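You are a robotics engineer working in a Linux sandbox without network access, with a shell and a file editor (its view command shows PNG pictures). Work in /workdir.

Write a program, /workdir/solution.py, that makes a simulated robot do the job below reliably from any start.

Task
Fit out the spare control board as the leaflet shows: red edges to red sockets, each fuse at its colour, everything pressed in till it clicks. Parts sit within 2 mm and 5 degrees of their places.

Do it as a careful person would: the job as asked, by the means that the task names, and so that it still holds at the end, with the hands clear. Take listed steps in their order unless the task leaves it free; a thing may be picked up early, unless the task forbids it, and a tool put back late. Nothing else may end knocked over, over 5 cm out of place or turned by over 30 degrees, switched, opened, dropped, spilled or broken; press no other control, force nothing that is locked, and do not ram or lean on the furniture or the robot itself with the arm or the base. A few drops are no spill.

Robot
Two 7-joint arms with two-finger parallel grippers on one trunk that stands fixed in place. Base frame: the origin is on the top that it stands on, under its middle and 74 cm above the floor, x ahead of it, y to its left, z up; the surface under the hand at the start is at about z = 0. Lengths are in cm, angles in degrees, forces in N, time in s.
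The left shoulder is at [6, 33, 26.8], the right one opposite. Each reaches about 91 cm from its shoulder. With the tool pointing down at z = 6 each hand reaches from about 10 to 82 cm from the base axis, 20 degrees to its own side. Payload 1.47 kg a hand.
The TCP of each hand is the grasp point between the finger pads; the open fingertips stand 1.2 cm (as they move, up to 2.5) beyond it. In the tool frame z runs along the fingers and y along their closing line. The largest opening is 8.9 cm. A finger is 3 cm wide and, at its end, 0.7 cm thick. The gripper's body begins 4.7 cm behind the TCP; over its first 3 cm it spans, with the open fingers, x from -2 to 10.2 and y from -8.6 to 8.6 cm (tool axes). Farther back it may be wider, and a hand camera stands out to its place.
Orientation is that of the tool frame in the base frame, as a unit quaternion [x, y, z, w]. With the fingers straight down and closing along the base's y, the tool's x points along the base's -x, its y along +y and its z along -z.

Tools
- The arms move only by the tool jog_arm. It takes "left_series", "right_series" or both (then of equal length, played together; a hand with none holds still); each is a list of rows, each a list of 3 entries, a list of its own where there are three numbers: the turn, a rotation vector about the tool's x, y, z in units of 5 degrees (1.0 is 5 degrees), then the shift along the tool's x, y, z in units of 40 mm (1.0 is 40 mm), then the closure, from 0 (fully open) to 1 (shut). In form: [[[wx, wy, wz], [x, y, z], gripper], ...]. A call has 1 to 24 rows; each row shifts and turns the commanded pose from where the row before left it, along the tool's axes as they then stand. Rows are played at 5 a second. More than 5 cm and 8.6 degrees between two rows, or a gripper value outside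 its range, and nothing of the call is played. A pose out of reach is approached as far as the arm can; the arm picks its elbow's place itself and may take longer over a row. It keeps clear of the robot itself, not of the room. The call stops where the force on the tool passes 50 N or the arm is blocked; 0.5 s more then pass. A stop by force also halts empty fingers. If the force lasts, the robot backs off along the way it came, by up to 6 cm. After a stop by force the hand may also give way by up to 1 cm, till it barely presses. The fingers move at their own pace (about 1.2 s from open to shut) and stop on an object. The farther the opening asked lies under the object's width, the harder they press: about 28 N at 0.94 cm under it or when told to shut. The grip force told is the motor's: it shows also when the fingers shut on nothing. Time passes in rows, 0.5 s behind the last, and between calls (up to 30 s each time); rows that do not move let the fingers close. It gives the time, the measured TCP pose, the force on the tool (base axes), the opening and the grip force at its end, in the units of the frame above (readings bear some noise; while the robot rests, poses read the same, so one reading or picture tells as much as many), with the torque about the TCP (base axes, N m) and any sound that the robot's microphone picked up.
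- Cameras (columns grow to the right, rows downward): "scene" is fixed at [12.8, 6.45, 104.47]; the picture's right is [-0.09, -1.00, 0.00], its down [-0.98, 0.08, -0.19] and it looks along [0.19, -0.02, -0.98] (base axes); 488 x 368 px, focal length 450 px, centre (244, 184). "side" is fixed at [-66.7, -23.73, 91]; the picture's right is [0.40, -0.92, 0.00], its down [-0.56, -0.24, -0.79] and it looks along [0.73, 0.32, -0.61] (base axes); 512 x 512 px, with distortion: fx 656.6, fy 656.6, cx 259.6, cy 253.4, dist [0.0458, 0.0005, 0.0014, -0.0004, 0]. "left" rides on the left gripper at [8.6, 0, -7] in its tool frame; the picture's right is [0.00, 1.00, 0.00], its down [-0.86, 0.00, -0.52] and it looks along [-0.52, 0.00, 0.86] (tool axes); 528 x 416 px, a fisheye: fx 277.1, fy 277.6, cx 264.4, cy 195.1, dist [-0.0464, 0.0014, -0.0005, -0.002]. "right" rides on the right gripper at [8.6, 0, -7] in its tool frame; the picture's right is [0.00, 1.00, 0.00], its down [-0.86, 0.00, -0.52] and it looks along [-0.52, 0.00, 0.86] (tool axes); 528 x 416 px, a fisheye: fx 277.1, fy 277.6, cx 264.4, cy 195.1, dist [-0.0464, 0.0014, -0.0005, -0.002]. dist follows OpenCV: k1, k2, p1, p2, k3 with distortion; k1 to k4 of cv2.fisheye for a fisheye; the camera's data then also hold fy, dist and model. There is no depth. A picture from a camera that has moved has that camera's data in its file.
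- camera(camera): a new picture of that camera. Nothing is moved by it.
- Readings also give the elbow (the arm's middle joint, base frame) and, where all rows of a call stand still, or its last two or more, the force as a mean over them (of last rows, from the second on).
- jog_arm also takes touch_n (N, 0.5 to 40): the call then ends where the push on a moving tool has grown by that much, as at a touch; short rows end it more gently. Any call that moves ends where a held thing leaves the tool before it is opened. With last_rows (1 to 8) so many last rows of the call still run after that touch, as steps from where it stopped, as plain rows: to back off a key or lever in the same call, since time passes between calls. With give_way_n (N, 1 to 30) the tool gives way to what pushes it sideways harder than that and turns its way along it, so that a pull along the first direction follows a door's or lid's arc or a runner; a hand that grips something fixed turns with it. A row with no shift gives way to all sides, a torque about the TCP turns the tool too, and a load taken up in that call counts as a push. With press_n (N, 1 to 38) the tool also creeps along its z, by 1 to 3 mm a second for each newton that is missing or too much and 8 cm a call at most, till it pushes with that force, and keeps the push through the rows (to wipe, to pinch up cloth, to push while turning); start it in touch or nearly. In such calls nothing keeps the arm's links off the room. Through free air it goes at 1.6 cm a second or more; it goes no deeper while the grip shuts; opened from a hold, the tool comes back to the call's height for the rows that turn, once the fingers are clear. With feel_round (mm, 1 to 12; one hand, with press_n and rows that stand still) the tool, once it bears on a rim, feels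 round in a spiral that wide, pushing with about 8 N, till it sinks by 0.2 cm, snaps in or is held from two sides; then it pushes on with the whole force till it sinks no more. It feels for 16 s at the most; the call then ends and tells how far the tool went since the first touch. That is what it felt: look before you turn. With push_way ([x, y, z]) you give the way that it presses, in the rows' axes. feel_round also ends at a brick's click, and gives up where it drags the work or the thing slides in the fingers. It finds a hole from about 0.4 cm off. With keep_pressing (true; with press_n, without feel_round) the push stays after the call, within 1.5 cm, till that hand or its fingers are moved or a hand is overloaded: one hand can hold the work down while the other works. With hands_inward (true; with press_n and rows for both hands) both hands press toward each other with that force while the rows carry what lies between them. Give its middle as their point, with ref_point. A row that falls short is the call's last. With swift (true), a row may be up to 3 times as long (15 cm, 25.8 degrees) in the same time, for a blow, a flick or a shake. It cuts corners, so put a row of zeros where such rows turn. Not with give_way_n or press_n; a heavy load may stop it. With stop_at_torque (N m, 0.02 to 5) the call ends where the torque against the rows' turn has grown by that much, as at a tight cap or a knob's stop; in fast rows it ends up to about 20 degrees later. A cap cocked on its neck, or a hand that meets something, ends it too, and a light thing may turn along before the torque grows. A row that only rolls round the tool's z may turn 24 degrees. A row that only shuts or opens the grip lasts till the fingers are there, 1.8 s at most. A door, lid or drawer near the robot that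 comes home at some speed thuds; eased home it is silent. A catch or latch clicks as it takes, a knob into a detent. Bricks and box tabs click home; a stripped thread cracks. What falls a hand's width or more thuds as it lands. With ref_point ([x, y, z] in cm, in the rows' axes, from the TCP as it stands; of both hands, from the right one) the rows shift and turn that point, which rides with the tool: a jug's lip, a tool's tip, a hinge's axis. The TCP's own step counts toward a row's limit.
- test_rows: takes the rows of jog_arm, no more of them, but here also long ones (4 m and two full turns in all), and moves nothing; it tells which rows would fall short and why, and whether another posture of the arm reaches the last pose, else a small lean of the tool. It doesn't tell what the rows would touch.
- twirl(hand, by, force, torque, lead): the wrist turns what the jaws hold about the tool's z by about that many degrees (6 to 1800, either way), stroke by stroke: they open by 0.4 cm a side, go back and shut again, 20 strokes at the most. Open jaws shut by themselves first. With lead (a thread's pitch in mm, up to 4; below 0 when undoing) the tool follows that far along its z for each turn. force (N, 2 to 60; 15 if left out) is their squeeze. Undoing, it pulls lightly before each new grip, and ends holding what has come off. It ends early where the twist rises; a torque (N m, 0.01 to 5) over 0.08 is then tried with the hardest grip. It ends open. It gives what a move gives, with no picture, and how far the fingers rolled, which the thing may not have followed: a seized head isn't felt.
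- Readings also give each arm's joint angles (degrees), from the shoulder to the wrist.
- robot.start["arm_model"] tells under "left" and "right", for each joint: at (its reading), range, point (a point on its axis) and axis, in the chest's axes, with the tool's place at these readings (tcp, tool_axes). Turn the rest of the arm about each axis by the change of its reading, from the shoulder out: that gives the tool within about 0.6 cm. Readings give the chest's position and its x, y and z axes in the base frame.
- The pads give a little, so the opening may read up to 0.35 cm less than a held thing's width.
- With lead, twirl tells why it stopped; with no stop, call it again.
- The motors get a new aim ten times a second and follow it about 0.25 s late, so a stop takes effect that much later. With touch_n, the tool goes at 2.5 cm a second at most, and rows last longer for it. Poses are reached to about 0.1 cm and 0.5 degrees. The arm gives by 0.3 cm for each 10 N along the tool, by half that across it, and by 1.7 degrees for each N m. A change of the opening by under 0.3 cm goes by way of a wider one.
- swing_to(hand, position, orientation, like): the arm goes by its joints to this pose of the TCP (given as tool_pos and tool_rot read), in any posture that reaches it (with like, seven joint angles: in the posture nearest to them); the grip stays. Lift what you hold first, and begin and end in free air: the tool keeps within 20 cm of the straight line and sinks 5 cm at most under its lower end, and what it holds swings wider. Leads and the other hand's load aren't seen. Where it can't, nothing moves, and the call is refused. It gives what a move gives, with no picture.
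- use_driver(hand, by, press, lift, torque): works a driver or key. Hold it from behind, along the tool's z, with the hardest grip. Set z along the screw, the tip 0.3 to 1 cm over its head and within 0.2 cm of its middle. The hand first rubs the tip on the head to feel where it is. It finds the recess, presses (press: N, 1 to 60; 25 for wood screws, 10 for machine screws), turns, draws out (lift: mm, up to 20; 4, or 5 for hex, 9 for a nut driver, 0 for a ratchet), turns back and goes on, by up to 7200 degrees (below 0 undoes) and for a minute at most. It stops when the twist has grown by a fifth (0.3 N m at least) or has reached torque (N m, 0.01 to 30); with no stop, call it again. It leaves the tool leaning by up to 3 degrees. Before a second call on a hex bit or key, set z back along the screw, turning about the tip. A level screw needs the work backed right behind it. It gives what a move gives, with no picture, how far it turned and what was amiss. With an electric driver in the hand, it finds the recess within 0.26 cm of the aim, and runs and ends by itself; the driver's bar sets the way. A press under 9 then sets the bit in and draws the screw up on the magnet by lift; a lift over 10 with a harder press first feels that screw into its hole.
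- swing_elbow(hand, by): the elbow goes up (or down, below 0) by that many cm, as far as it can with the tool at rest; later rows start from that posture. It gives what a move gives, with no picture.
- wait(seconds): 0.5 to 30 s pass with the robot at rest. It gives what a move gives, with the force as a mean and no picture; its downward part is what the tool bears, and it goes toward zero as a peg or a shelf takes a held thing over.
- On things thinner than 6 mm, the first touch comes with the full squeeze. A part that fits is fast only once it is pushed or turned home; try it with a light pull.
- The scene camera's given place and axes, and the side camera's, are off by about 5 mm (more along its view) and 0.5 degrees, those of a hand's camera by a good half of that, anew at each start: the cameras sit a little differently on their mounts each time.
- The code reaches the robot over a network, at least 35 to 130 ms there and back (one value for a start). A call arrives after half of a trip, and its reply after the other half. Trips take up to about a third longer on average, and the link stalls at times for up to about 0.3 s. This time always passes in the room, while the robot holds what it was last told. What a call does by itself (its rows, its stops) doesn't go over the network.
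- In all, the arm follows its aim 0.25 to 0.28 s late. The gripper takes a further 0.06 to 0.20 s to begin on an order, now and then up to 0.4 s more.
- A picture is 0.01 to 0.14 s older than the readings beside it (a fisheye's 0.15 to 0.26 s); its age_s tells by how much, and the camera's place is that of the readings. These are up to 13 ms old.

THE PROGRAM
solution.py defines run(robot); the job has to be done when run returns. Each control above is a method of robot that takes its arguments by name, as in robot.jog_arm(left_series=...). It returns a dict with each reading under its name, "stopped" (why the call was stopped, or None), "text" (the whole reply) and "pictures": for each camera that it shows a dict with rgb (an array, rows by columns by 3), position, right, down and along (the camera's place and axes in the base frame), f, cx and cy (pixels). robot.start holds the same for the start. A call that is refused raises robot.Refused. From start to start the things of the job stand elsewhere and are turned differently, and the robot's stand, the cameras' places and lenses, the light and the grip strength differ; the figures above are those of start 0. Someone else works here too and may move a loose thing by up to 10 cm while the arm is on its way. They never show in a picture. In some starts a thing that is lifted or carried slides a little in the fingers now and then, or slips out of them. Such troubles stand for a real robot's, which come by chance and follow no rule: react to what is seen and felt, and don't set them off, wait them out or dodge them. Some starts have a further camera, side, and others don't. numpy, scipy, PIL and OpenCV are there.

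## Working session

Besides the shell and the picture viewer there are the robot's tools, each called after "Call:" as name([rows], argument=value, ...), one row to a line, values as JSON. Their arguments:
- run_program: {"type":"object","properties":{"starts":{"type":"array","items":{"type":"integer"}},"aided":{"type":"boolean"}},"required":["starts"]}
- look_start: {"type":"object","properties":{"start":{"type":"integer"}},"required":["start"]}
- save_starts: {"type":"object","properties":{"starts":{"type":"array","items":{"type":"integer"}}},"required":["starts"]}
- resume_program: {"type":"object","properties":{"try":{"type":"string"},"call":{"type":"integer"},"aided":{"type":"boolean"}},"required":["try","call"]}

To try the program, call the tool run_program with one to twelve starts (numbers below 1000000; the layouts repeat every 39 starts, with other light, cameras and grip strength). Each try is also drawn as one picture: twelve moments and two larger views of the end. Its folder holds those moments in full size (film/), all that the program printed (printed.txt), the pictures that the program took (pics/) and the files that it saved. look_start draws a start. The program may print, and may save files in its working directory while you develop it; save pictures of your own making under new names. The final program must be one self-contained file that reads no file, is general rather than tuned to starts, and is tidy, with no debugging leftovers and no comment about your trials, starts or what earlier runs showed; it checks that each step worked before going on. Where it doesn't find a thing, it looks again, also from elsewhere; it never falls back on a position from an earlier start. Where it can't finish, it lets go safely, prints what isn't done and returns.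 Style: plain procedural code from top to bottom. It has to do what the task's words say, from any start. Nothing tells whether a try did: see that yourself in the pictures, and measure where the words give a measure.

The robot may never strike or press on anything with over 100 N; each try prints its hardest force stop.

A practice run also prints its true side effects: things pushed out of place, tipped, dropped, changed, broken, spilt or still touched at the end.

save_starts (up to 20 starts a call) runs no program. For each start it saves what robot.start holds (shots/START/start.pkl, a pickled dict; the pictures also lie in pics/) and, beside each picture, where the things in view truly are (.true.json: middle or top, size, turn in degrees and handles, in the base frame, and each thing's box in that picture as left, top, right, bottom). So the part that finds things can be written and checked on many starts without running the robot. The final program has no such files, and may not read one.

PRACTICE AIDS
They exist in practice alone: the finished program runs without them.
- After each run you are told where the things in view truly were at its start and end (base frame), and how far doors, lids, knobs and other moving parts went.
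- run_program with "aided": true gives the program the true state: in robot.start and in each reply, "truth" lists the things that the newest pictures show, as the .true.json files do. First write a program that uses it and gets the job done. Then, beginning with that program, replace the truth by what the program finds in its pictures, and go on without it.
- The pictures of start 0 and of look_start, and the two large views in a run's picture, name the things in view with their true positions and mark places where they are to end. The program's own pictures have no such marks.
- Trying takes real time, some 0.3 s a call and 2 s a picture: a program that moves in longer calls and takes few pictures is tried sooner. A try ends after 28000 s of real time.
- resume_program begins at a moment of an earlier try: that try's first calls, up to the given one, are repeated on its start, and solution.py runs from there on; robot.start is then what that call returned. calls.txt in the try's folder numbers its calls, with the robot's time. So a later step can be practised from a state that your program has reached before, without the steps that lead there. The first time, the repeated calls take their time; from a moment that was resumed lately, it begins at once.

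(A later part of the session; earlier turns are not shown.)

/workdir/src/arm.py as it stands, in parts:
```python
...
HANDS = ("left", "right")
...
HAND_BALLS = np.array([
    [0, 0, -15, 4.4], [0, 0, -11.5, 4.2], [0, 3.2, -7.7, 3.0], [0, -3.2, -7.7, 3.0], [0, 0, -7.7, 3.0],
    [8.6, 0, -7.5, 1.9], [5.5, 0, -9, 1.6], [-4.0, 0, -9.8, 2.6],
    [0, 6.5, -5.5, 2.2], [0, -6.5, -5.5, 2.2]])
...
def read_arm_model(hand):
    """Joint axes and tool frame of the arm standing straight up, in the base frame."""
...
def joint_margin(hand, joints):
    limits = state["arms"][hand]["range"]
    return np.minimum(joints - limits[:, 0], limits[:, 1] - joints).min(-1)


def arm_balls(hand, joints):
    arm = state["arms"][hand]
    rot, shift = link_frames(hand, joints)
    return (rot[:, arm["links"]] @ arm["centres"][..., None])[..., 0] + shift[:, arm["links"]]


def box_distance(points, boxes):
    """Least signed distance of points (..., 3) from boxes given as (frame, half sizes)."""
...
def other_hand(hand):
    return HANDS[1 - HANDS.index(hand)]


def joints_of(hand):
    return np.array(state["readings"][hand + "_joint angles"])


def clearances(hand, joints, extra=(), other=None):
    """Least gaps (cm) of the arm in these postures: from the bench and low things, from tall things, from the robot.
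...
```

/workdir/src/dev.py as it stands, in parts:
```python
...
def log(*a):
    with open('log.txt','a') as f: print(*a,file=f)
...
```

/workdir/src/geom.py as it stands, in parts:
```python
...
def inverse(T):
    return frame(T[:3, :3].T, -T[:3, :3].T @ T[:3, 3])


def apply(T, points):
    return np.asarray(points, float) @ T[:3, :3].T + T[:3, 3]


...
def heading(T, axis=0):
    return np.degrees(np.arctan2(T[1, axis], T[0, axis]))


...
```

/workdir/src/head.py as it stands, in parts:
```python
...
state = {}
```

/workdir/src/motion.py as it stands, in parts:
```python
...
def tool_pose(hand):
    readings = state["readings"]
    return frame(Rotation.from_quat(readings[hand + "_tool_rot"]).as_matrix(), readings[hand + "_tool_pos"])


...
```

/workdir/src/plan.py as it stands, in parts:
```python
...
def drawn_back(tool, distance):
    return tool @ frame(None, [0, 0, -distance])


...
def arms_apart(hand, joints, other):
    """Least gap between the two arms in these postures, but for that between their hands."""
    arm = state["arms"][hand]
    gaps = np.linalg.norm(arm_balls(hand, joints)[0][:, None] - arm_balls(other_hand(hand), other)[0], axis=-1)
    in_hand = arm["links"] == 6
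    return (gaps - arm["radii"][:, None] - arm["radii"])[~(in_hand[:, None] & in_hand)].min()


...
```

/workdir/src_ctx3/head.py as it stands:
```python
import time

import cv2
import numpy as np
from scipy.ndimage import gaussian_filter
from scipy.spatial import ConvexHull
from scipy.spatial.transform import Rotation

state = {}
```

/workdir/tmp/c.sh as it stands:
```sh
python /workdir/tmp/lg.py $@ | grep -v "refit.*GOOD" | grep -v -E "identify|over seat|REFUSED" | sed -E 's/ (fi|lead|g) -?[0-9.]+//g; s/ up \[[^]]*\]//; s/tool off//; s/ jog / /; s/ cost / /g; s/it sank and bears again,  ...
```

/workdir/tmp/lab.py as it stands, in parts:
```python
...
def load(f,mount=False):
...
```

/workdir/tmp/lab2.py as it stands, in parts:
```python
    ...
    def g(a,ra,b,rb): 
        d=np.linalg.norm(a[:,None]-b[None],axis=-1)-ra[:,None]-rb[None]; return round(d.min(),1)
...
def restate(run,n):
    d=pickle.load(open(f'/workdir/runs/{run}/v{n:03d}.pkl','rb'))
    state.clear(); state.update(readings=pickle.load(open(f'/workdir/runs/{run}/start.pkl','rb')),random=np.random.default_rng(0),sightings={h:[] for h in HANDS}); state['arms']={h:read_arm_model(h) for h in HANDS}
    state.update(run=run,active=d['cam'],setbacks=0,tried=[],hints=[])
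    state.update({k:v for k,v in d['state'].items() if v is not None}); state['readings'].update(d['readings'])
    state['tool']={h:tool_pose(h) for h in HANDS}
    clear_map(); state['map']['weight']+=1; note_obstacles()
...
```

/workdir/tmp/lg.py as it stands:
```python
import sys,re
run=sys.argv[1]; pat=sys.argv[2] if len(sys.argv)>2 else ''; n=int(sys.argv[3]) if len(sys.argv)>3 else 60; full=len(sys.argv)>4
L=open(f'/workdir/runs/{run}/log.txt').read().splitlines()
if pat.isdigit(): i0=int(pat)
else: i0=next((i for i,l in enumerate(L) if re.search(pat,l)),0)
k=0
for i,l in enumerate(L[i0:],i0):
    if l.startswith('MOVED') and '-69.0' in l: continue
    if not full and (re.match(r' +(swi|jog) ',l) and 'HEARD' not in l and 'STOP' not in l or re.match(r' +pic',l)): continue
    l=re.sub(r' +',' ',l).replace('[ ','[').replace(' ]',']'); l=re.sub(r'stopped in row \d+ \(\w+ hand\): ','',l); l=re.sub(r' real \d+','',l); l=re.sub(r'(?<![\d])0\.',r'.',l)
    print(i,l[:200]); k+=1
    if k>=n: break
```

```bash
cd /workdir; cat > tmp/g4.py <<'EOF'
exec(open('/workdir/tmp/lab2.py').read())
run=sys.argv[1]; restate(run,int(sys.argv[2])); f=open(f'/workdir/runs/{run}/swings.pkl','rb'); R=[]
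while True:
    try: R.append(pickle.load(f))
    except EOFError: break
print('leaflet',(inverse(state['board'])@state['leaflet'])[:3,3].round(1),heading(inverse(state['board'])@state['leaflet']).round(1))
for r in R:
    if float(sys.argv[3])<r['t0']<float(sys.argv[4]) and 'q1' in r:
        q=np.linspace(r['q0'],r['q1'],30); B=arm_balls(r['hand'],q); g=box_distance(B,state['walls'][3:])-state['arms'][r['hand']]['radii']
        i,j=np.unravel_index(g.argmin(),g.shape)
        print(r['hand'],r['t0'],'%.1f'%(r['t1']-r['t0']),r['q0'].round(),r['q1'].round(),'gap %.1f at %d ball %d'%(g.min(),i,j),apply(inverse(state['board']),B[i,j]).round())
EOF
python tmp/g4.py 021_start2 79 560 613
```

```text
leaflet [-10.8  25.   -0. ] -16.4
right 561.0 3.1 [ 52. -40.   5. 122. -21.  36.  32.] [ 29. -42.  -0. 146.   5.  60. 144.] gap 8.0 at 29 ball 26 [17. 29. 36.]
right 564.1 1.0 [ 29. -42.  -0. 146.   5.  60. 144.] [ 30. -42.  -2. 149.   6.  58. 150.] gap 6.8 at 29 ball 26 [18. 29. 33.]
right 565.1 1.0 [ 30. -42.  -2. 149.   6.  58. 150.] [ 29. -38.  -1. 159.   8.  46. 149.] gap 4.6 at 21 ball 26 [19. 30. 27.]
right 566.1 1.1 [ 29. -38.  -1. 159.   8.  46. 149.] [ 30. -33.  -1. 164.  11.  35. 147.] gap 4.2 at 29 ball 24 [17. 23. 26.]
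right 567.2 2.0 [ 30. -33.  -1. 164.  11.  35. 147.] [ 28. -38.   0. 159.  10.  46. 148.] gap 4.2 at 0 ball 24 [17. 23. 26.]
right 569.2 1.0 [ 28. -38.   0. 159.  10.  46. 148.] [ 25. -40.   2. 149.  10.  58. 148.] gap 4.5 at 8 ball 26 [19. 30. 27.]
right 570.2 0.9 [ 25. -40.   2. 149.  10.  58. 148.] [ 25. -40.   2. 147.  10.  60. 148.] gap 6.4 at 0 ball 26 [18. 30. 32.]
right 571.1 5.1 [ 25. -40.   2. 147.  10.  60. 148.] [ 67. -27.  -5. 148. -34.  63. -74.] gap 4.5 at 5 ball 26 [14. 25. 33.]
right 576.2 1.1 [ 67. -27.  -5. 148. -34.  63. -74.] [ 64. -19.  -5. 155. -40.  50. -66.] gap 7.4 at 29 ball 25 [11. 11. 19.]
right 577.3 16.4 [ 64. -19.  -5. 155. -40.  50. -66.] [  68.  -40.  -30.  156.  -36.   55. -144.] gap 4.8 at 29 ball 24 [16. 22. 30.]
right 593.7 1.0 [  68.  -40.  -30.  156.  -36.   55. -144.] [  63.  -42.  -35.  150.  -34.   56. -144.] gap 4.0 at 11 ball 24 [16. 25. 31.]
right 594.7 2.6 [  63.  -42.  -35.  150.  -34.   56. -144.] [  60.  -43.  -27.  152.  -32.   58. -130.] gap 4.2 at 0 ball 25 [15. 22. 28.]
right 597.3 2.5 [  60.  -43.  -27.  152.  -32.   58. -130.] [  56.  -33.  -29.  166.   -7.   47. -117.] gap 4.9 at 9 ball 24 [19. 26. 29.]
right 599.8 1.8 [  56.  -33.  -29.  166.   -7.   47. -117.] [  44.  -36.  -25.  170.  -58.   25. -115.] gap 4.5 at 24 ball 25 [17. 21. 18.]
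right 601.6 6.6 [  44.  -36.  -25.  170.  -58.   25. -115.] [ 48. -48.   0. 170. -16.  60. -78.] gap 4.5 at 4 ball 25 [17. 21. 19.]
right 608.2 1.7 [ 48. -48.   0. 170. -16.  60. -78.] [ 58. -51.  10. 168.  25.  71. -48.] gap 9.8 at 0 ball 25 [21. 17. 20.]
right 609.9 1.7 [ 58. -51.  10. 168.  25.  71. -48.] [ 16. -38.   4. 153.   3.  45.  -0.] gap 4.0 at 24 ball 22 [12. 25. 32.]
right 611.6 13.0 [ 16. -38.   4. 153.   3.  45.  -0.] [ 41. -46.  14. 161. -22.  56. -28.] gap 4.6 at 0 ball 26 [16. 24. 30.]
```

```bash
cd /workdir; python tmp/lg.py 021_start2 304 9 f | grep -v -E "pic|meeting" | cut -c1-150; grep -n "^283" /dev/null; sed -n 284p runs/021_start2/log.txt | sed -E 's/ +/ /g' | cut -c60-330; grep -n "t 44[0-9]\.\|44[0-9]\.[0-9]" runs/021_start2/calls.txt | head -5 | cut -c1-250; sed -n '/^def find_leaflet/,/^def find_holders/p' src/search.py; python - <<'EOF'
import pickle,glob,numpy as np
for d in sorted(glob.glob('/workdir/runs/021_*')):
    out=[];last=None
    for f in sorted(glob.glob(d+'/v*.pkl')):
        s=pickle.load(open(f,'rb'))['state']
        if s.get('leaflet') is None: continue
        T=np.linalg.inv(s['board'])@s['leaflet']; v=(round(T[0,3]),round(T[1,3]),round(np.degrees(np.arctan2(T[1,0],T[0,0]))))
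        if v!=last: out.append((f[-7:-4],v)); last=v
    print(d[-7:],out)
EOF
```

```text
304  swi r t 439.5 [9.99 -3.29 20.71] lean 44 gap 2.37 F [1.6, .1, .4] dq 0
305  jog r t 444.4 [4.81 -7.25 13.78] lean 44 gap 2.37 F [-.2, -.8, -.3]
308  jog r t 446.0 [4.81 -7.28 13.8] lean 44 gap 2.37 F [.0, -.1, .0]
311  jog r t 447.7 [4.72 -7.22 13.8] lean 44 gap 2.37 F [.4, -.6, 1.2]
312  at grasp tool off [1.93 1.59 2.42 -.21 -2.32 .72]
-9,3,-159 tilt 90/89] HAND left cost 4.26 grip 0,0 bite 0.49 tip [ 0. -0. -0.25] lean 15 | right cost 0.95 grip 1,1 bite 0.58 tip [0.69 0. 1.69] lean -5 meet [ 1. -10. 8.] 82 -35
220:220 444.4 s jog_arm
221:221 445.1 s camera
222:222 446.0 s jog_arm
223:223 446.8 s camera
224:224 447.7 s jog_arm
def find_leaflet(views):
    """Shifts and turns the leaflet's slanting panel, behind the board, till it covers paper and no bench."""
    spots = grid(np.arange(-22.5, 23, 1.0), [-1.5, -0.5, 0.5, 1.5, 4, 7, 10, 13, 16], [0.0]).reshape(-1, 3)
    inside = (np.abs(spots[:, 0]) < 21) & (spots[:, 1] > 0)
    spots = np.where(spots[:, 1:2] > 0, apply(PANEL, spots), spots + PANEL[:3, 3])
    layers = [(near_tint(view, PAPER_TINT, 0.17) - near_tint(view, BENCH_TINT, 0.2)) * open_view(view) for view in views]
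    T = state["board"] @ frame(None, [0, 31, 0])
    for step, count in ((2.0, 6), (0.6, 3), (0.2, 2)):
        steps = grid(*[np.arange(-count, count + 1) * step] * 3).reshape(-1, 3)
        poses = np.array([T @ frame(turn("z", 2 * yaw), [x, y, 0]) for x, y, yaw in steps])
        points = spots @ poses[:, :3, :3].transpose(0, 2, 1) + poses[:, None, :3, 3]
        paper = sum(sampled(view, blur(layer, 1 + step), points) for view, layer in zip(views, layers))
        T = poses[np.argmax(paper @ np.where(inside, 0.5, -1))]
    return T


def holder_evidence(view):
    bench, grey = near_tint(view, BENCH_TINT, 0.2), near_tint(view, GREY_TINT, 0.14)
    return np.dstack([(bench - grey) / 2, 2 * grey - 1 - bench])


def find_holders(views):
start12 [('003', (0, 31, 0)), ('015', (-1, 31, 0))]
start14 [('003', (2, 30, 1)), ('004', (3, 30, 1)), ('010', (2, 30, 1)), ('015', (2, 30, 0))]
start19 [('003', (-1, 29, 2)), ('004', (-1, 29, 1)), ('012', (-1, 30, 1)), ('015', (0, 29, 1))]
_start2 [('005', (-3, 28, 0)), ('006', (-4, 28, 1)), ('016', (-4, 28, 0)), ('035', (-11, 25, -16)), ('087', (-4, 28, 1))]
start28 [('003', (0, 30, 0)), ('004', (0, 31, 1)), ('015', (0, 31, 0))]
start36 [('003', (1, 31, 0)), ('004', (0, 31, 0)), ('005', (0, 31, 1)), ('006', (1, 31, 0)), ('015', (0, 31, 0))]
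_start5 [('003', (6, 30, 0)), ('005', (6, 31, 0)), ('006', (6, 31, -1)), ('010', (6, 31, 0)), ('015', (6, 31, -1))]
_start7 [('003', (-3, 29, 0)), ('004', (-3, 30, 0)), ('015', (-3, 29, 0))]
```

```bash
cd /workdir; cat > tmp/g5.py <<'EOF'
exec(open('/workdir/tmp/lab2.py').read())
rows=[]
for d in sorted(glob.glob('/workdir/runs/02[0-9]_*')):
    run=d.split('/')[-1]; n=0; L=open(d+'/log.txt').read().splitlines()
    for i,l in enumerate(L):
        m=re.match(r' +pic (\d+)',l)
        if m: n=int(m[1])
        if 'at grasp' in l and 'meeting' in L[i-2]:
            off=np.linalg.norm([float(x) for x in l.split('[')[1].split()[:3]])
            dd=pickle.load(open(f'{d}/v{n:03d}.pkl','rb')); state['readings']=pickle.load(open(d+'/start.pkl','rb')); state['arms']={h:read_arm_model(h) for h in HANDS}; state['readings'].update(dd['readings'])
            h=dd['cam']; A=tool_pose(h); B=tool_pose(other_hand(h))
            if off<1: A=drawn_back(A,-1)
            a=apply(A,HAND_BALLS[:,:3]); b=apply(B,HAND_BALLS[:,:3]); g=np.linalg.norm(a[:,None]-b,axis=-1)-HAND_BALLS[:,3:]-HAND_BALLS[:,3]
            rows.append((round(g.min(),1),round(arms_apart(h,joints_of(h),joints_of(other_hand(h))),1),round(off,2),run,i,np.unravel_index(g.argmin(),g.shape),round(np.degrees(np.arccos(A[:3,2]@B[:3,2]))),clearances(h,joints_of(h)).round(1),joint_margin(h,joints_of(h)).round()))
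for r in sorted(rows,key=lambda r:r[0]):
    if r[0]<3 or r[2]>.25: print(*r[:5],int(r[5][0]),int(r[5][1]),*r[6:])
print(len(rows))
EOF
python tmp/g5.py
```

```text
Traceback (most recent call last):
  File "/workdir/tmp/g5.py", line 14, in <module>
    rows.append((round(g.min(),1),round(arms_apart(h,joints_of(h),joints_of(other_hand(h))),1),round(off,2),run,i,np.unravel_index(g.argmin(),g.shape),round(np.degrees(np.arccos(A[:3,2]@B[:3,2]))),clearances(h,joints_of(h)).round(1),joint_margin(h,joints_of(h)).round()))
                                                                                                                                                                                                     ~~~~~~~~~~^^^^^^^^^^^^^^^^
  File "arm", line 143, in clearances
KeyError: 'low boxes'
```

```bash
cd /workdir; sed -i "s/state\['readings'\].update(dd\['readings'\])/state['readings'].update(dd['readings']); state['low boxes']=[]; state['walls']=[]/" tmp/g5.py; python tmp/g5.py
```

```text
2.3 10.8 0.21 020_start0 373 9 7 83 [[ 8.4 91.   4.1]] 68.0
2.6 11.7 0.03 020_start2 284 7 5 88 [[17.5 91.   4.1]] 28.0
2.6 11.1 0.05 021_start19 514 8 7 86 [[ 9.3 91.   4.1]] 30.0
2.7 11.3 0.08 020_start14 568 8 7 86 [[15.1 91.   4.1]] 27.0
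2.9 11.4 0.07 020_start19 385 8 7 87 [[10.6 91.   4.1]] 38.0
2.9 8.6 0.05 021_start14 383 8 7 87 [[15.6 91.   4.1]] 40.0
7.9 9.8 3.48 021_start2 312 9 5 116 [[12.  91.   4.1]] -0.0
57
```

```bash
cd /workdir; tmp/c.sh 021_start12 254 9 | tail -8; echo; tmp/c.sh 021_start12 750 22 | grep -E "PLAN|held|pushed"; echo; tmp/c.sh 021_start7 532 24 | grep -E "PLAN|held|pushed"; echo; W=210 tmp/c.sh 021_start19 460 6;  python tmp/lg.py 021_start28 503 14 | grep -E "PLAN|refit" | cut -c1-190
```

```text
254 PLAN axis driver [-19.45 14.37 1.06] [err -2,3,-5 tilt 0/0] FIT left 2.13 grip 1,1 bite .79 tip [.55 . 1.39] lean 15 -> 15 to [.6 2.5 1.8]
265  at grasp  [-.03 . .01 -.32 .02 -.07]
271  held change [.06 -. .02 .02 -.92 -.09] slid .05 sh .78 hue .95 GOOD was [err 5,8,18 tilt 0/0] now [err -3,7,18 tilt 1/0]
275  held change [.02 -. .01 -.01 .76 -.01] slid .00 sh .25 hue .95 bad was [err -4,-2,15 tilt 0/1] now [err -5,-3,15 tilt 1/1]
282  held change [.01 -.01 . -.16 .53 -.04] slid .01 sh .82 hue .95 GOOD was [err 2,-10,19 tilt 0/1] now [err 4,-10,18 tilt 1/1]
284  l t 388.8 [-41.85 8.29 3.86] lean 15 gap 1.4 F [-.2, -.2, .1] STOP touch

750 PLAN red fuse [16.42 -8.61 .27] [err 3,1,-3 tilt 84/90] FIT left 12.17 grip 1,0 bite .33 tip [. 1.05 .92] lean 51 -> -32 to [6.2 -.8 1.75]
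770  held change [.06 -.02 .07 .11 5.65 -.08] slid .06 sh .89 hue .94 GOOD was [err 3,-5,5 tilt 0/7] now [err 4,3,-4 tilt 6/7]
774  held change [. -. . -.05 1.54 .04] slid .01 sh .67 hue .94 GOOD was [err 2,5,-5 tilt 0/1] now [err 3,7,-5 tilt 2/1]
780  pushed  [-.05 -.04 .47 .4 .06 .06]
782  pushed  [-.11 -.1 .35 .5 .53 -2.94]
786  held change [.01 -. . -.05 .15 -.01] slid .01 sh .74 hue .94 GOOD was [err 3,10,1 tilt 0/0] now [err 3,10,0 tilt 0/0]
791  pushed  [.03 -.11 .49 .35 .07 -.06]
793  pushed  [.1 -.37 .27 1.33 .53 .35]
797  held change [-.03 . -.04 .08 -5.27 -.15] slid .06 sh .74 hue .94 GOOD was [err 0,0,-8 tilt 0/5] now [err 0,-8,-3 tilt 5/5]

532 PLAN radio module [18. -2.15 1.32] [err -1,-1,4 tilt 0/0] FIT right 1.90 grip 0,1 bite .58 tip [-1.61 . .66] lean 15 -> 15 to [1.7 -2.6 1.8]
549  held change [-.18 .03 -.06 -.15 -1.37 .54] slid .12 sh .93 hue .78 GOOD was [err -22,-5,-4 tilt 0/0] now [err -5,-2,-3 tilt 2/0]
553  held change [.01 . . -.2 .31 .17] slid .02 sh .92 hue .78 GOOD was [err 1,6,0 tilt 0/2] now [err 1,6,0 tilt 0/2]
559  pushed  [-.05 .05 -.05 .04 -.12 -.28]
561  pushed  [-.19 .09 -.09 .12 -.04 -.29]
565  held change [.06 -. .01 .22 12.16 -.01] slid .09 sh .95 hue .66 GOOD was [err -7,5,-9 tilt 0/4] now [err 2,5,-11 tilt 12/4]
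570  pushed  [-.01 .01 .52 .17 .54 -.18]
572  pushed  [-.03 .05 .1 -.02 -.76 -1.07]
576  held change [.11 -. .03 .18 7.22 -.09] slid .02 sh .95 hue .35 GOOD was [err 10,5,-2 tilt 0/9] now [err 8,5,-4 tilt 7/9]
583  held change [-.08 .01 -.02 -.03 -3.79 -.09] slid .01 sh .83 hue .27 GOOD was [err -1,-11,0 tilt 0/16] now [err 2,-14,3 tilt 4/16]

460 PLAN yellow fuse [3.02 -6.55 .88] [err 1,-4,1 tilt 90/90] down right 11.83 grip 0,2 bite .16 tip [-1.27 -.12 .91] lean 0 -> 0 to [19.22 -10.62 .19]
470  at grasp  [-.07 .09 -.12 .06 -.03 .15]
473  swi r t 594.7 [17.9 -9.92 8.49] lean 0 gap .0 F [.4, -.5, .4] dq 7 STOP stopped (right hand): the held thing left the tool HEARD thud
474  TRAVEL right stopped zone [57. -7. 5. 152. 1. 36. -144.] [5.06 21.99 4.11] [64. -6. -2. 152. -. 35. -143.] [4.5 22.55 4.11]
503 PLAN yellow fuse [8.8 -4.97 1.44] up [.01 .09 1.] [err 2,-2,-8 tilt 5/12] FIT left cost 1.15 grip 1,1 bite .44 tip [-.29 . 1.48] lean -10 -> -8 to [6.2 -4. 1.75]
508  refit yellow fuse [8.74 -4.9 1.44] up [. .09 1.] [err -4,6,-8 tilt 5/12] moved [.07 .06 -. -.43 -.04 -.23] sh .66 fi .59 hue .95 lead .00 g 47 GOOD
511  refit yellow fuse [8.73 -4.9 1.44] up [-. .09 1.] [err -5,5,-8 tilt 5/12] moved [-.01 . . -.22 -.01 .31] sh .39 fi .66 hue .95 lead .00 g 24 bad
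521  refit yellow fuse [8.85 -4.92 1.77] up [. .17 .99] [err 7,3,25 tilt 10/12] moved [. -.01 .27 -.74 .47 -.44] sh .61 fi .00 hue .95 lead .00 g 184 bad
526 PLAN yellow fuse [8.85 -4.94 1.51] up [.01 .15 .99] [err 7,2,-1 tilt 9/12] FIT left cost 1.40 grip 1,1 bite .40 tip [-.24 . 1.53] lean -13 -> -9 to [6.2 -4. 1.75]
531  refit yellow fuse [8.82 -4.79 1.88] up [. .16 .99] [err 4,16,36 tilt 9/12] moved [.14 .02 .38 -.35 .05 -1.82] sh .73 fi .45 hue .95 lead .00 g 56 GOOD
534  refit yellow fuse [8.82 -4.77 1.88] up [. .17 .99] [err 4,19,36 tilt 10/12] moved [.02 -.01 -.01 -.34 .26 .] sh .30 fi .19 hue .95 lead .00 g 19 bad
544  refit yellow fuse [8.82 -4.92 1.48] up [. -.15 .99] [err 4,3,-4 tilt 9/12] moved [. -. -. -.08 -.08 -.01] sh .88 fi .51 hue .95 lead .00 g 335 GOOD
545 PLAN yellow fuse [8.82 -4.92 1.48] up [. -.15 .99] [err 4,3,-4 tilt 9/12] FIT left cost 1.46 grip 1,1 bite .40 tip [-.03 . 1.58] lean -13 -> -10 to [6.2 -4. 1.75]
550  refit yellow fuse [8.83 -4.88 1.48] up [-. -.15 .99] [err 5,7,-4 tilt 9/12] moved [.03 -. -. -.01 .1 -.94] sh .79 fi .53 hue .95 lead .00 g 58 GOOD
553  refit yellow fuse [8.81 -4.88 1.48] up [. -.16 .99] [err 3,7,-4 tilt 9/12] moved [. .01 -. -.4 .08 .46] sh .62 fi .60 hue .95 lead .00 g 42 GOOD
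```

```bash
cd /workdir && ls && wc -l src/* && cat mk.py && ls tmp | head -100
```

```text
mk.py
pics
runs
shots
solution.py
src
src_ctx3
src_ctx4
src_ctx5
src_ctx6
start0
tmp
   271 src/arm.py
    75 src/dev.py
    44 src/dev2.py
    67 src/devlib.py
    24 src/e1.py
    35 src/e2.py
    20 src/e3.py
    30 src/e4.py
    15 src/e5.py
    20 src/e6.py
    26 src/e7.py
    42 src/e8.py
    32 src/ex.py
   273 src/finding.py
   100 src/geom.py
   125 src/grasp.py
     9 src/head.py
   344 src/job.py
   147 src/models.py
   138 src/motion.py
   219 src/parts.py
   225 src/plan.py
    56 src/pmodels.py
   134 src/search.py
   104 src/views.py
   238 src/vision.py
    14 src/x1.py
    22 src/x2.py
    35 src/x3.py
    21 src/x4.py
  2905 total
import sys,re
FILES='head geom models arm motion vision views search parts grasp plan finding job'.split()
final='final' in sys.argv
src=''.join(open(f'/workdir/src/{f}.py').read().rstrip()+'\n\n\n' for f in FILES+([] if final else ['dev']+sys.argv[1:]))
if final: src=re.sub(r'^ *trace\(.*\)\n','',src,flags=re.M).rstrip()+'\n'
open('/workdir/solution.py','w').write(src); compile(src,'s','exec'); print(len(src.splitlines()),'lines')
a.png
a19.png
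a5.png
b.png
board.pkl
board2.pkl
c.png
c.sh
c1.py
c2.py
cal12.pkl
cal19.pkl
cal36.pkl
cal5.pkl
cp.py
crop.py
crops.py
e.py
ed.py
f1.py
f2.py
f3.py
f4.py
f5.py
f6.py
f7.py
f8.py
fin.py
fit.py
g1.py
g2.py
g3.py
g4.py
g5.py
ins.py
ins2.py
k1.py
k2.py
k3.py
k4.py
k5.py
lab.py
lab2.py
lg.py
m.py
m1.py
mont.py
mountL0.npy
o1.py
o1.txt
o2.txt
p1.py
params.json
params_keep.json
q1.py
q2.py
r1.py
r2.py
r3.py
r4.py
r5.py
r6.py
rf.py
rf2.py
s1.py
s2.py
s3.py
scenes0.png
scenes10.png
scenes20.png
scenes30.png
sm.py
t.py
t2.py
t3.py
truth.pkl
w12.pkl
w19.pkl
w36.pkl
w5.pkl
z.py
z2.py
z3.py
z4.py
```

```bash
cd /workdir && cat src/head.py src/geom.py src/models.py
```

```text
import time

import cv2
import numpy as np
from scipy.ndimage import gaussian_filter
from scipy.spatial.transform import Rotation

state = {}

# ---------------------------------------------------------------- geometry

UP = np.array([0.0, 0.0, 1.0])
POINT_DOWN = np.diag([-1.0, 1.0, -1.0])


def unit(v):
    return np.asarray(v, float) / (np.linalg.norm(v) + 1e-12)


def turn(axis, degrees):
    axis = np.eye(3)["xyz".index(axis)] if isinstance(axis, str) else unit(axis)
    return cv2.Rodrigues(axis * np.radians(degrees))[0]


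def frame(rot=None, pos=(0, 0, 0)):
    T = np.eye(4)
    T[:3, :3] = np.eye(3) if rot is None else rot
    T[:3, 3] = pos
    return T


def inverse(T):
    return frame(T[:3, :3].T, -T[:3, :3].T @ T[:3, 3])


def apply(T, points):
    return np.asarray(points, float) @ T[:3, :3].T + T[:3, 3]


def shifted(T, by):
    return frame(T[:3, :3], T[:3, 3] + by)


def rotation_vector(rot):
    return Rotation.from_matrix(rot).as_rotvec()


def nudged(T, step):
    """T shifted by step[:3] and turned about its own origin by step[3:], both in the outer axes."""
    return frame(cv2.Rodrigues(np.array(step[3:], float))[0] @ T[:3, :3], T[:3, 3] + step[:3])


def difference(A, B):
    """The step that nudges B onto A."""
    return np.r_[A[:3, 3] - B[:3, 3], rotation_vector(A[:3, :3] @ B[:3, :3].T)]


def apart(A, B):
    step = difference(A, B)
    return np.linalg.norm(step[:3]), np.degrees(np.linalg.norm(step[3:]))


def heading(T, axis=0):
    return np.degrees(np.arctan2(T[1, axis], T[0, axis]))


# ---------------------------------------------------------------- cameras


def camera_frame(picture):
    u, _, vt = np.linalg.svd(np.column_stack([picture["right"], picture["down"], picture["along"]]))
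    return frame(u @ vt, picture["position"])


def lens_of(picture):
    return {"f": np.array([picture["f"], picture.get("fy", picture["f"])]),
            "centre": np.array([picture["cx"], picture["cy"]]),
            "dist": np.array(picture.get("dist", np.zeros(5)), float),
            "fisheye": picture.get("model") == "fisheye"}


def project(lens, points):
    """Pixels of points given in the camera's frame."""
    points = np.asarray(points, float)
    k = lens["dist"]
    if lens["fisheye"]:
        radius = np.hypot(points[..., 0], points[..., 1]) + 1e-9
        angle = np.minimum(np.arctan2(radius, points[..., 2]), 1.45)
        a2 = angle * angle
        scale = angle * (1 + a2 * (k[0] + a2 * (k[1] + a2 * (k[2] + a2 * k[3])))) / radius
        flat = points[..., :2] * scale[..., None]
    else:
        flat = points[..., :2] / np.maximum(points[..., 2:], 1e-3)
        r2 = np.minimum((flat ** 2).sum(-1, keepdims=True), 4.0)
        flat = flat * (1 + r2 * (k[0] + r2 * k[1]))
    return flat * lens["f"] + lens["centre"]


def rays(lens, pixels):
    """Unit directions, in the camera's frame, through these pixels."""
    flat = (np.asarray(pixels, float) - lens["centre"]) / lens["f"]
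    radius = np.hypot(flat[..., 0], flat[..., 1]) + 1e-9
    k = lens["dist"] if lens["fisheye"] else np.r_[lens["dist"][:2], 0, 0]
    a = radius
    for _ in range(6):
        a2 = np.minimum(a * a, 2.2)
        a = radius / (1 + a2 * (k[0] + a2 * (k[1] + a2 * (k[2] + a2 * k[3]))))
    angle = a if lens["fisheye"] else np.arctan(a)
    return np.concatenate([flat * (np.sin(angle) / radius)[..., None], np.cos(angle)[..., None]], -1)
# ---------------------------------------------------------------- the things, as boxes (cm)
# Each part has its origin under its middle at the tips of its pins, with its red edge toward -x.
# The board's x runs to the right as seen from its front, its y toward the leaflet.

COLOURS = {
    "blue": (0.14, 0.2, 0.7), "gold": (0.7, 0.47, 0.06), "sky": (0.13, 0.42, 0.72), "yellow": (0.8, 0.65, 0.1),
    "red": (0.68, 0.14, 0.14), "green": (0.2, 0.58, 0.25), "plug": (0.12, 0.4, 0.15), "purple": (0.25, 0.17, 0.45),
    "orange": (0.7, 0.28, 0.07), "white": (0.7, 0.7, 0.68), "black": (0.1, 0.1, 0.1), "steel": (0.65, 0.65, 0.65),
    "pin": (0.55, 0.4, 0.15), "solder": (0.7, 0.6, 0.35), "red hole": (0.25, 0.03, 0.03),
    "black hole": (0.03, 0.03, 0.03), "chip": (0.16, 0.16, 0.16), "pcb": (0.1, 0.32, 0.2),
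    "shade": (0.2, 0.2, 0.2), "plate": (0.38, 0.39, 0.41), "grey": (0.56, 0.56, 0.57), "paper": (0.72, 0.7, 0.66)}
PITCH, PLATE_TOP, PCB_TOP, SOCKET_TOP = 0.254, 0.6, 1.56, 2.39
DRIVER_XS = (-5.7, -3.6, -1.5, 0.6, 2.7)
FUSE_YS = (-0.8, -2.4, -4.0)
DRIVERS = {"axis driver": "blue", "extruder driver": "gold"}
FUSES = {"red": "red fuse", "sky": "blue fuse", "yellow": "yellow fuse"}
# The board's pin sockets: (colour, x, y, pins).
SOCKETS = ([(colour, x + side, 2.5, 8) for x in DRIVER_XS for colour, side in (("red", -0.635), ("black", 0.635))]
           + [("red", -6.2, -2.6, 13), ("black", -1.6, -2.6, 10), ("red", 0.81, -2.6, 7), ("black", 2.59, -2.6, 7)])


def block(material, x, y, width, depth, z0, z1):
    return (material, x - width / 2, x + width / 2, y - depth / 2, y + depth / 2, z0, z1)


def spaced(count, pitch):
    return (np.arange(count) - (count - 1) / 2) * pitch


def ring(material, x, y, width, depth, wall, z0, z1):
    return ([block(material, x + side * (width - wall) / 2, y, wall, depth, z0, z1) for side in (-1, 1)]
            + [block(material, x, y + side * (depth - wall) / 2, width, wall, z0, z1) for side in (-1, 1)])


def module_boxes(colour, width, depth, edge, row_x, pins):
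    """A small circuit board with a red edge, standing on a red and a black row of pins."""
    boxes = [block(colour, 0, 0, width, depth, 0.85, 1.0), block("red", (edge - width) / 2, 0, edge, depth, 1.0, 1.005)]
    for material, x, count in zip(("red", "black"), (-row_x, row_x), pins):
        boxes.append(block(material, x, 0, 0.24, count * PITCH - 0.01, 0.6, 0.85))
        for y in spaced(count, PITCH):
            boxes += [block("pin", x, y, 0.045, 0.045, 0, 0.6), block("solder", x, y, 0.08, 0.08, 1.0, 1.03)]
    return boxes


def heatsink_boxes(colour, width, depth, top, fins):
    return ([block(colour, 0, 0, width, depth, 1.0, 1.29)]
            + [block(colour, x, 0, 0.094, depth, 1.29, top) for x in spaced(fins, (width - 0.094) / (fins - 1))])


def board_boxes():
    boxes = [block("plate", 0.11, 0, 19.92, 13.14, 0, 0.58), block("pcb", 0.11, 0, 16.42, 10.45, 1.4, PCB_TOP),
             block("shade", 0.11, 0, 16, 10, 0.58, 1.4)]
    for colour, x, y, pins in SOCKETS:
        length = pins * PITCH + 0.135
        boxes += ring(colour, x, y, 0.39, length, 0.08, PCB_TOP, SOCKET_TOP)
        boxes += [block(colour, x, y + rib, 0.38, 0.06, PCB_TOP, SOCKET_TOP - 0.07) for rib in spaced(pins - 1, PITCH)]
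        boxes.append(block(colour + " hole", x, y, 0.37, length - 0.02, PCB_TOP, SOCKET_TOP - 0.09))
    boxes += [block("chip", x, 0.86, 0.5, 0.4, PCB_TOP, PCB_TOP + 0.03) for x in DRIVER_XS]
    for x in (-7.15, 4.15):
        boxes += ring("black", x, 2.5, 0.71, 2.78, 0.13, PCB_TOP, 2.18)
    boxes += ring("green", 6.3, 2.7, 2.49, 1.37, 0.11, PCB_TOP, 2.48) + [("green", 5.1, 5.75, 2.97, 3.35, PCB_TOP, 2.4)]
    for y, colour in zip(FUSE_YS, FUSES):
        boxes += ring("black", 6.2, y, 2.05, 0.65, 0.2, PCB_TOP, SOCKET_TOP)
        boxes += [block("black hole", 6.2, y, 2.0, 0.6, PCB_TOP, SOCKET_TOP - 0.05),
                  block(colour, 4.79, y, 0.6, 0.6, PCB_TOP, PCB_TOP + 0.01)]
    return boxes


def make_model(boxes, solids=None):
    """A drawable model from rows of (material, x0, x1, y0, y1, z0, z1); solids are its coarser shape."""
    spans = np.array([box[1:] for box in boxes], float).reshape(-1, 3, 2)
    lo, hi = spans.min(2), spans.max(2)
    names = sorted({box[0] for box in boxes})
    coarse = np.array([box[1:] for box in solids or boxes], float).reshape(-1, 3, 2)
    return {"lo": lo, "hi": hi, "corners": lo[:, None] + SIGNS * (hi - lo)[:, None],
            "bounds": (lo.min(0), hi.max(0)), "names": names,
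            "material": np.array([names.index(box[0]) for box in boxes]),
            "colours": np.array([COLOURS[name] for name in names], float),
            "centres": coarse.mean(2), "halves": np.ptp(coarse, axis=2) / 2}


def make_models():
    solid = lambda *sizes: block("", *sizes)
    models = {}
    for kind, colour in DRIVERS.items():
        models[kind] = make_model(
            module_boxes("white", 1.51, 2.02, 0.2, 0.635, (8, 8)) + heatsink_boxes(colour, 1.09, 1.38, 2.18, 5),
            [solid(0, 0, 1.52, 2.03, 0.6, 1.0), solid(0, 0, 1.1, 1.4, 1.0, 2.2), solid(0, 0, 1.34, 1.86, 0, 0.6)])
    for colour, kind in FUSES.items():
        models[kind] = make_model(
            [block(colour, 0, 0, 1.88, 0.48, 0.64, 1.81)] + [block("steel", x, 0, 0.5, 0.07, 0, 0.64) for x in (-0.47, 0.47)],
            [solid(0, 0, 1.9, 0.5, 0.64, 1.82), solid(0, 0, 1.46, 0.08, 0, 0.64)])
    models["terminal block"] = make_model(
        [block("green", 0, 0, 2.28, 1.28, 0.9, 2.24), ("plug", -0.5, 1.05, -0.485, 0.485, 0, 0.9),
         ("plug", -1.05, -0.5, -0.485, 0.17, 0, 0.9)]
        + [block("black", x, -0.64, 0.33, 0.01, 1.22, 1.71) for x in spaced(4, 0.51)]
        + [block("steel", x, 0.1, 0.25, 0.25, 2.24, 2.25) for x in spaced(4, 0.51)],
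        [solid(0, 0, 2.3, 1.3, 0.9, 2.25), solid(0, 0, 2.1, 0.97, 0, 0.9)])
    models["radio module"] = make_model(
        module_boxes("black", 2.09, 2.8, 0.24, 0.89, (7, 7)) + [block("steel", 0, -0.3, 1.42, 1.74, 1.0, 1.42)],
        [solid(0, 0, 2.1, 2.8, 0.85, 1.0), solid(0, -0.3, 1.44, 1.76, 1.0, 1.42), solid(0, 0, 2.03, 1.8, 0, 0.85)])
    models["host module"] = make_model(
        module_boxes("purple", 5.49, 3.97, 0.31, 2.3, (13, 10)) + heatsink_boxes("steel", 3.39, 2.99, 2.1, 11),
        [solid(0, 0, 5.5, 4.0, 0.85, 1.0), solid(0, 0, 3.4, 3.0, 1.0, 2.1), solid(0, 0, 4.85, 3.3, 0, 0.85)])
    fan = [block("orange", 0, 0, 11.88, 4.18, 2.73, 2.98)]
    for side in (-1, 1):
        fan += [block("orange", side * 5.65, 0, 0.58, 4.18, 0.6, 2.73), block("orange", side * 5.65, 0, 0.3, 2.4, 0, 0.6),
                block("black", side * 2.6, 0, 3.98, 3.98, 2.98, 3.98)]
    models["fan bridge"] = make_model(fan)
    plate = block("grey", 0, 0, 17, 11, 0, PLATE_TOP)
    models["driver holder"] = make_model(
        [plate] + [block("grey", 2.78 * k, 2.8 if k % 2 else -2.8, 1.02, 1.8, 0.5, 1.38) for k in range(-2, 3)])
    models["module holder"] = make_model(
        [plate, block("grey", -3.85, 2.45, 4.3, 3, 0.5, 1.4), block("grey", 4.78, 2.45, 1.55, 2.2, 0.5, 1.4)]
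        + [block("grey", 2.22 + x, -3.1, 2.3, 0.8, 0.5, 1.46) for x in spaced(3, 4.03)])
    models["board"] = make_model(
        board_boxes(),
        [solid(0.11, 0, 19.95, 13.15, 0, 0.65), solid(0.11, 0, 16.45, 10.45, 0.6, PCB_TOP + 0.03), solid(6.3, 2.7, 2.5, 1.4, 1, 2.48)]
        + [solid(x, y, 0.42, pins * PITCH + 0.14, 1, SOCKET_TOP) for _, x, y, pins in SOCKETS]
        + [solid(x, 2.5, 0.72, 2.8, 1, 2.2) for x in (-7.15, 4.15)]
        + [solid(6.2, y, 2.06, 0.66, 1, SOCKET_TOP) for y in FUSE_YS])
    return models


SIGNS = np.array([[x, y, z] for x in (0, 1) for y in (0, 1) for z in (0, 1)])
MODELS = make_models()

BENCH = (make_model([("grey", -300, 300, -300, 300, -20, 0)]), np.eye(4))

# The ways to grip each kind: a box round its upright (width, depth, bottom, top), and the axes across which it is taken.
GRIPS = {**{kind: [(1.1, 1.4, 1.0, 2.2, "yx"), (1.52, 2.03, 0.6, 1.0, "yx"), (0.2, 1.0, 0, 2.18, "z")] for kind in DRIVERS},
         **{kind: [(1.9, 0.5, 0.64, 1.82, "xy"), (0.5, 0.08, 0, 1.82, "z")] for kind in FUSES.values()},
         "terminal block": [(2.3, 1.3, 0.9, 2.25, "xy"), (1.2, 0.5, 0, 2.25, "z")],
         "radio module": [(2.1, 2.8, 0.85, 1.0, "yx")],
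         "host module": [(3.4, 3.0, 1.0, 2.1, "yx"), (5.5, 4.0, 0.85, 1.0, "y")],
         "fan bridge": [(11.88, 4.18, 2.73, 2.98, "y")]}
# For passing a part from hand to hand: the first hand grips it below this height, the second above.
WAISTS = {**{kind: 1.42 for kind in DRIVERS}, **{kind: 1.2 for kind in FUSES.values()}, "terminal block": 1.55, "host module": 1.42}
# The leaflet's steps: kind, seated place on the board, and height of the rim that the pins meet first.
STEPS = ([("axis driver", (x, 2.5, 1.8), SOCKET_TOP) for x in DRIVER_XS[:4]]
         + [("extruder driver", (DRIVER_XS[4], 2.5, 1.8), SOCKET_TOP)]
         + [(kind, (6.2, y, 1.75), SOCKET_TOP) for kind, y in zip(FUSES.values(), FUSE_YS)]
         + [("terminal block", (6.3, 2.7, 1.57), 2.48), ("radio module", (1.7, -2.6, 1.8), SOCKET_TOP),
            ("host module", (-3.9, -2.6, 1.8), SOCKET_TOP), ("fan bridge", (-1.5, 2.5, 1.58), 2.18)])
PLACES = {kind: place for kind, place, _ in STEPS}
COUNTS = {kind: sum(step[0] == kind for step in STEPS) for kind, _, _ in STEPS}
EITHER_WAY_ROUND = (*FUSES.values(), "fan bridge")
```

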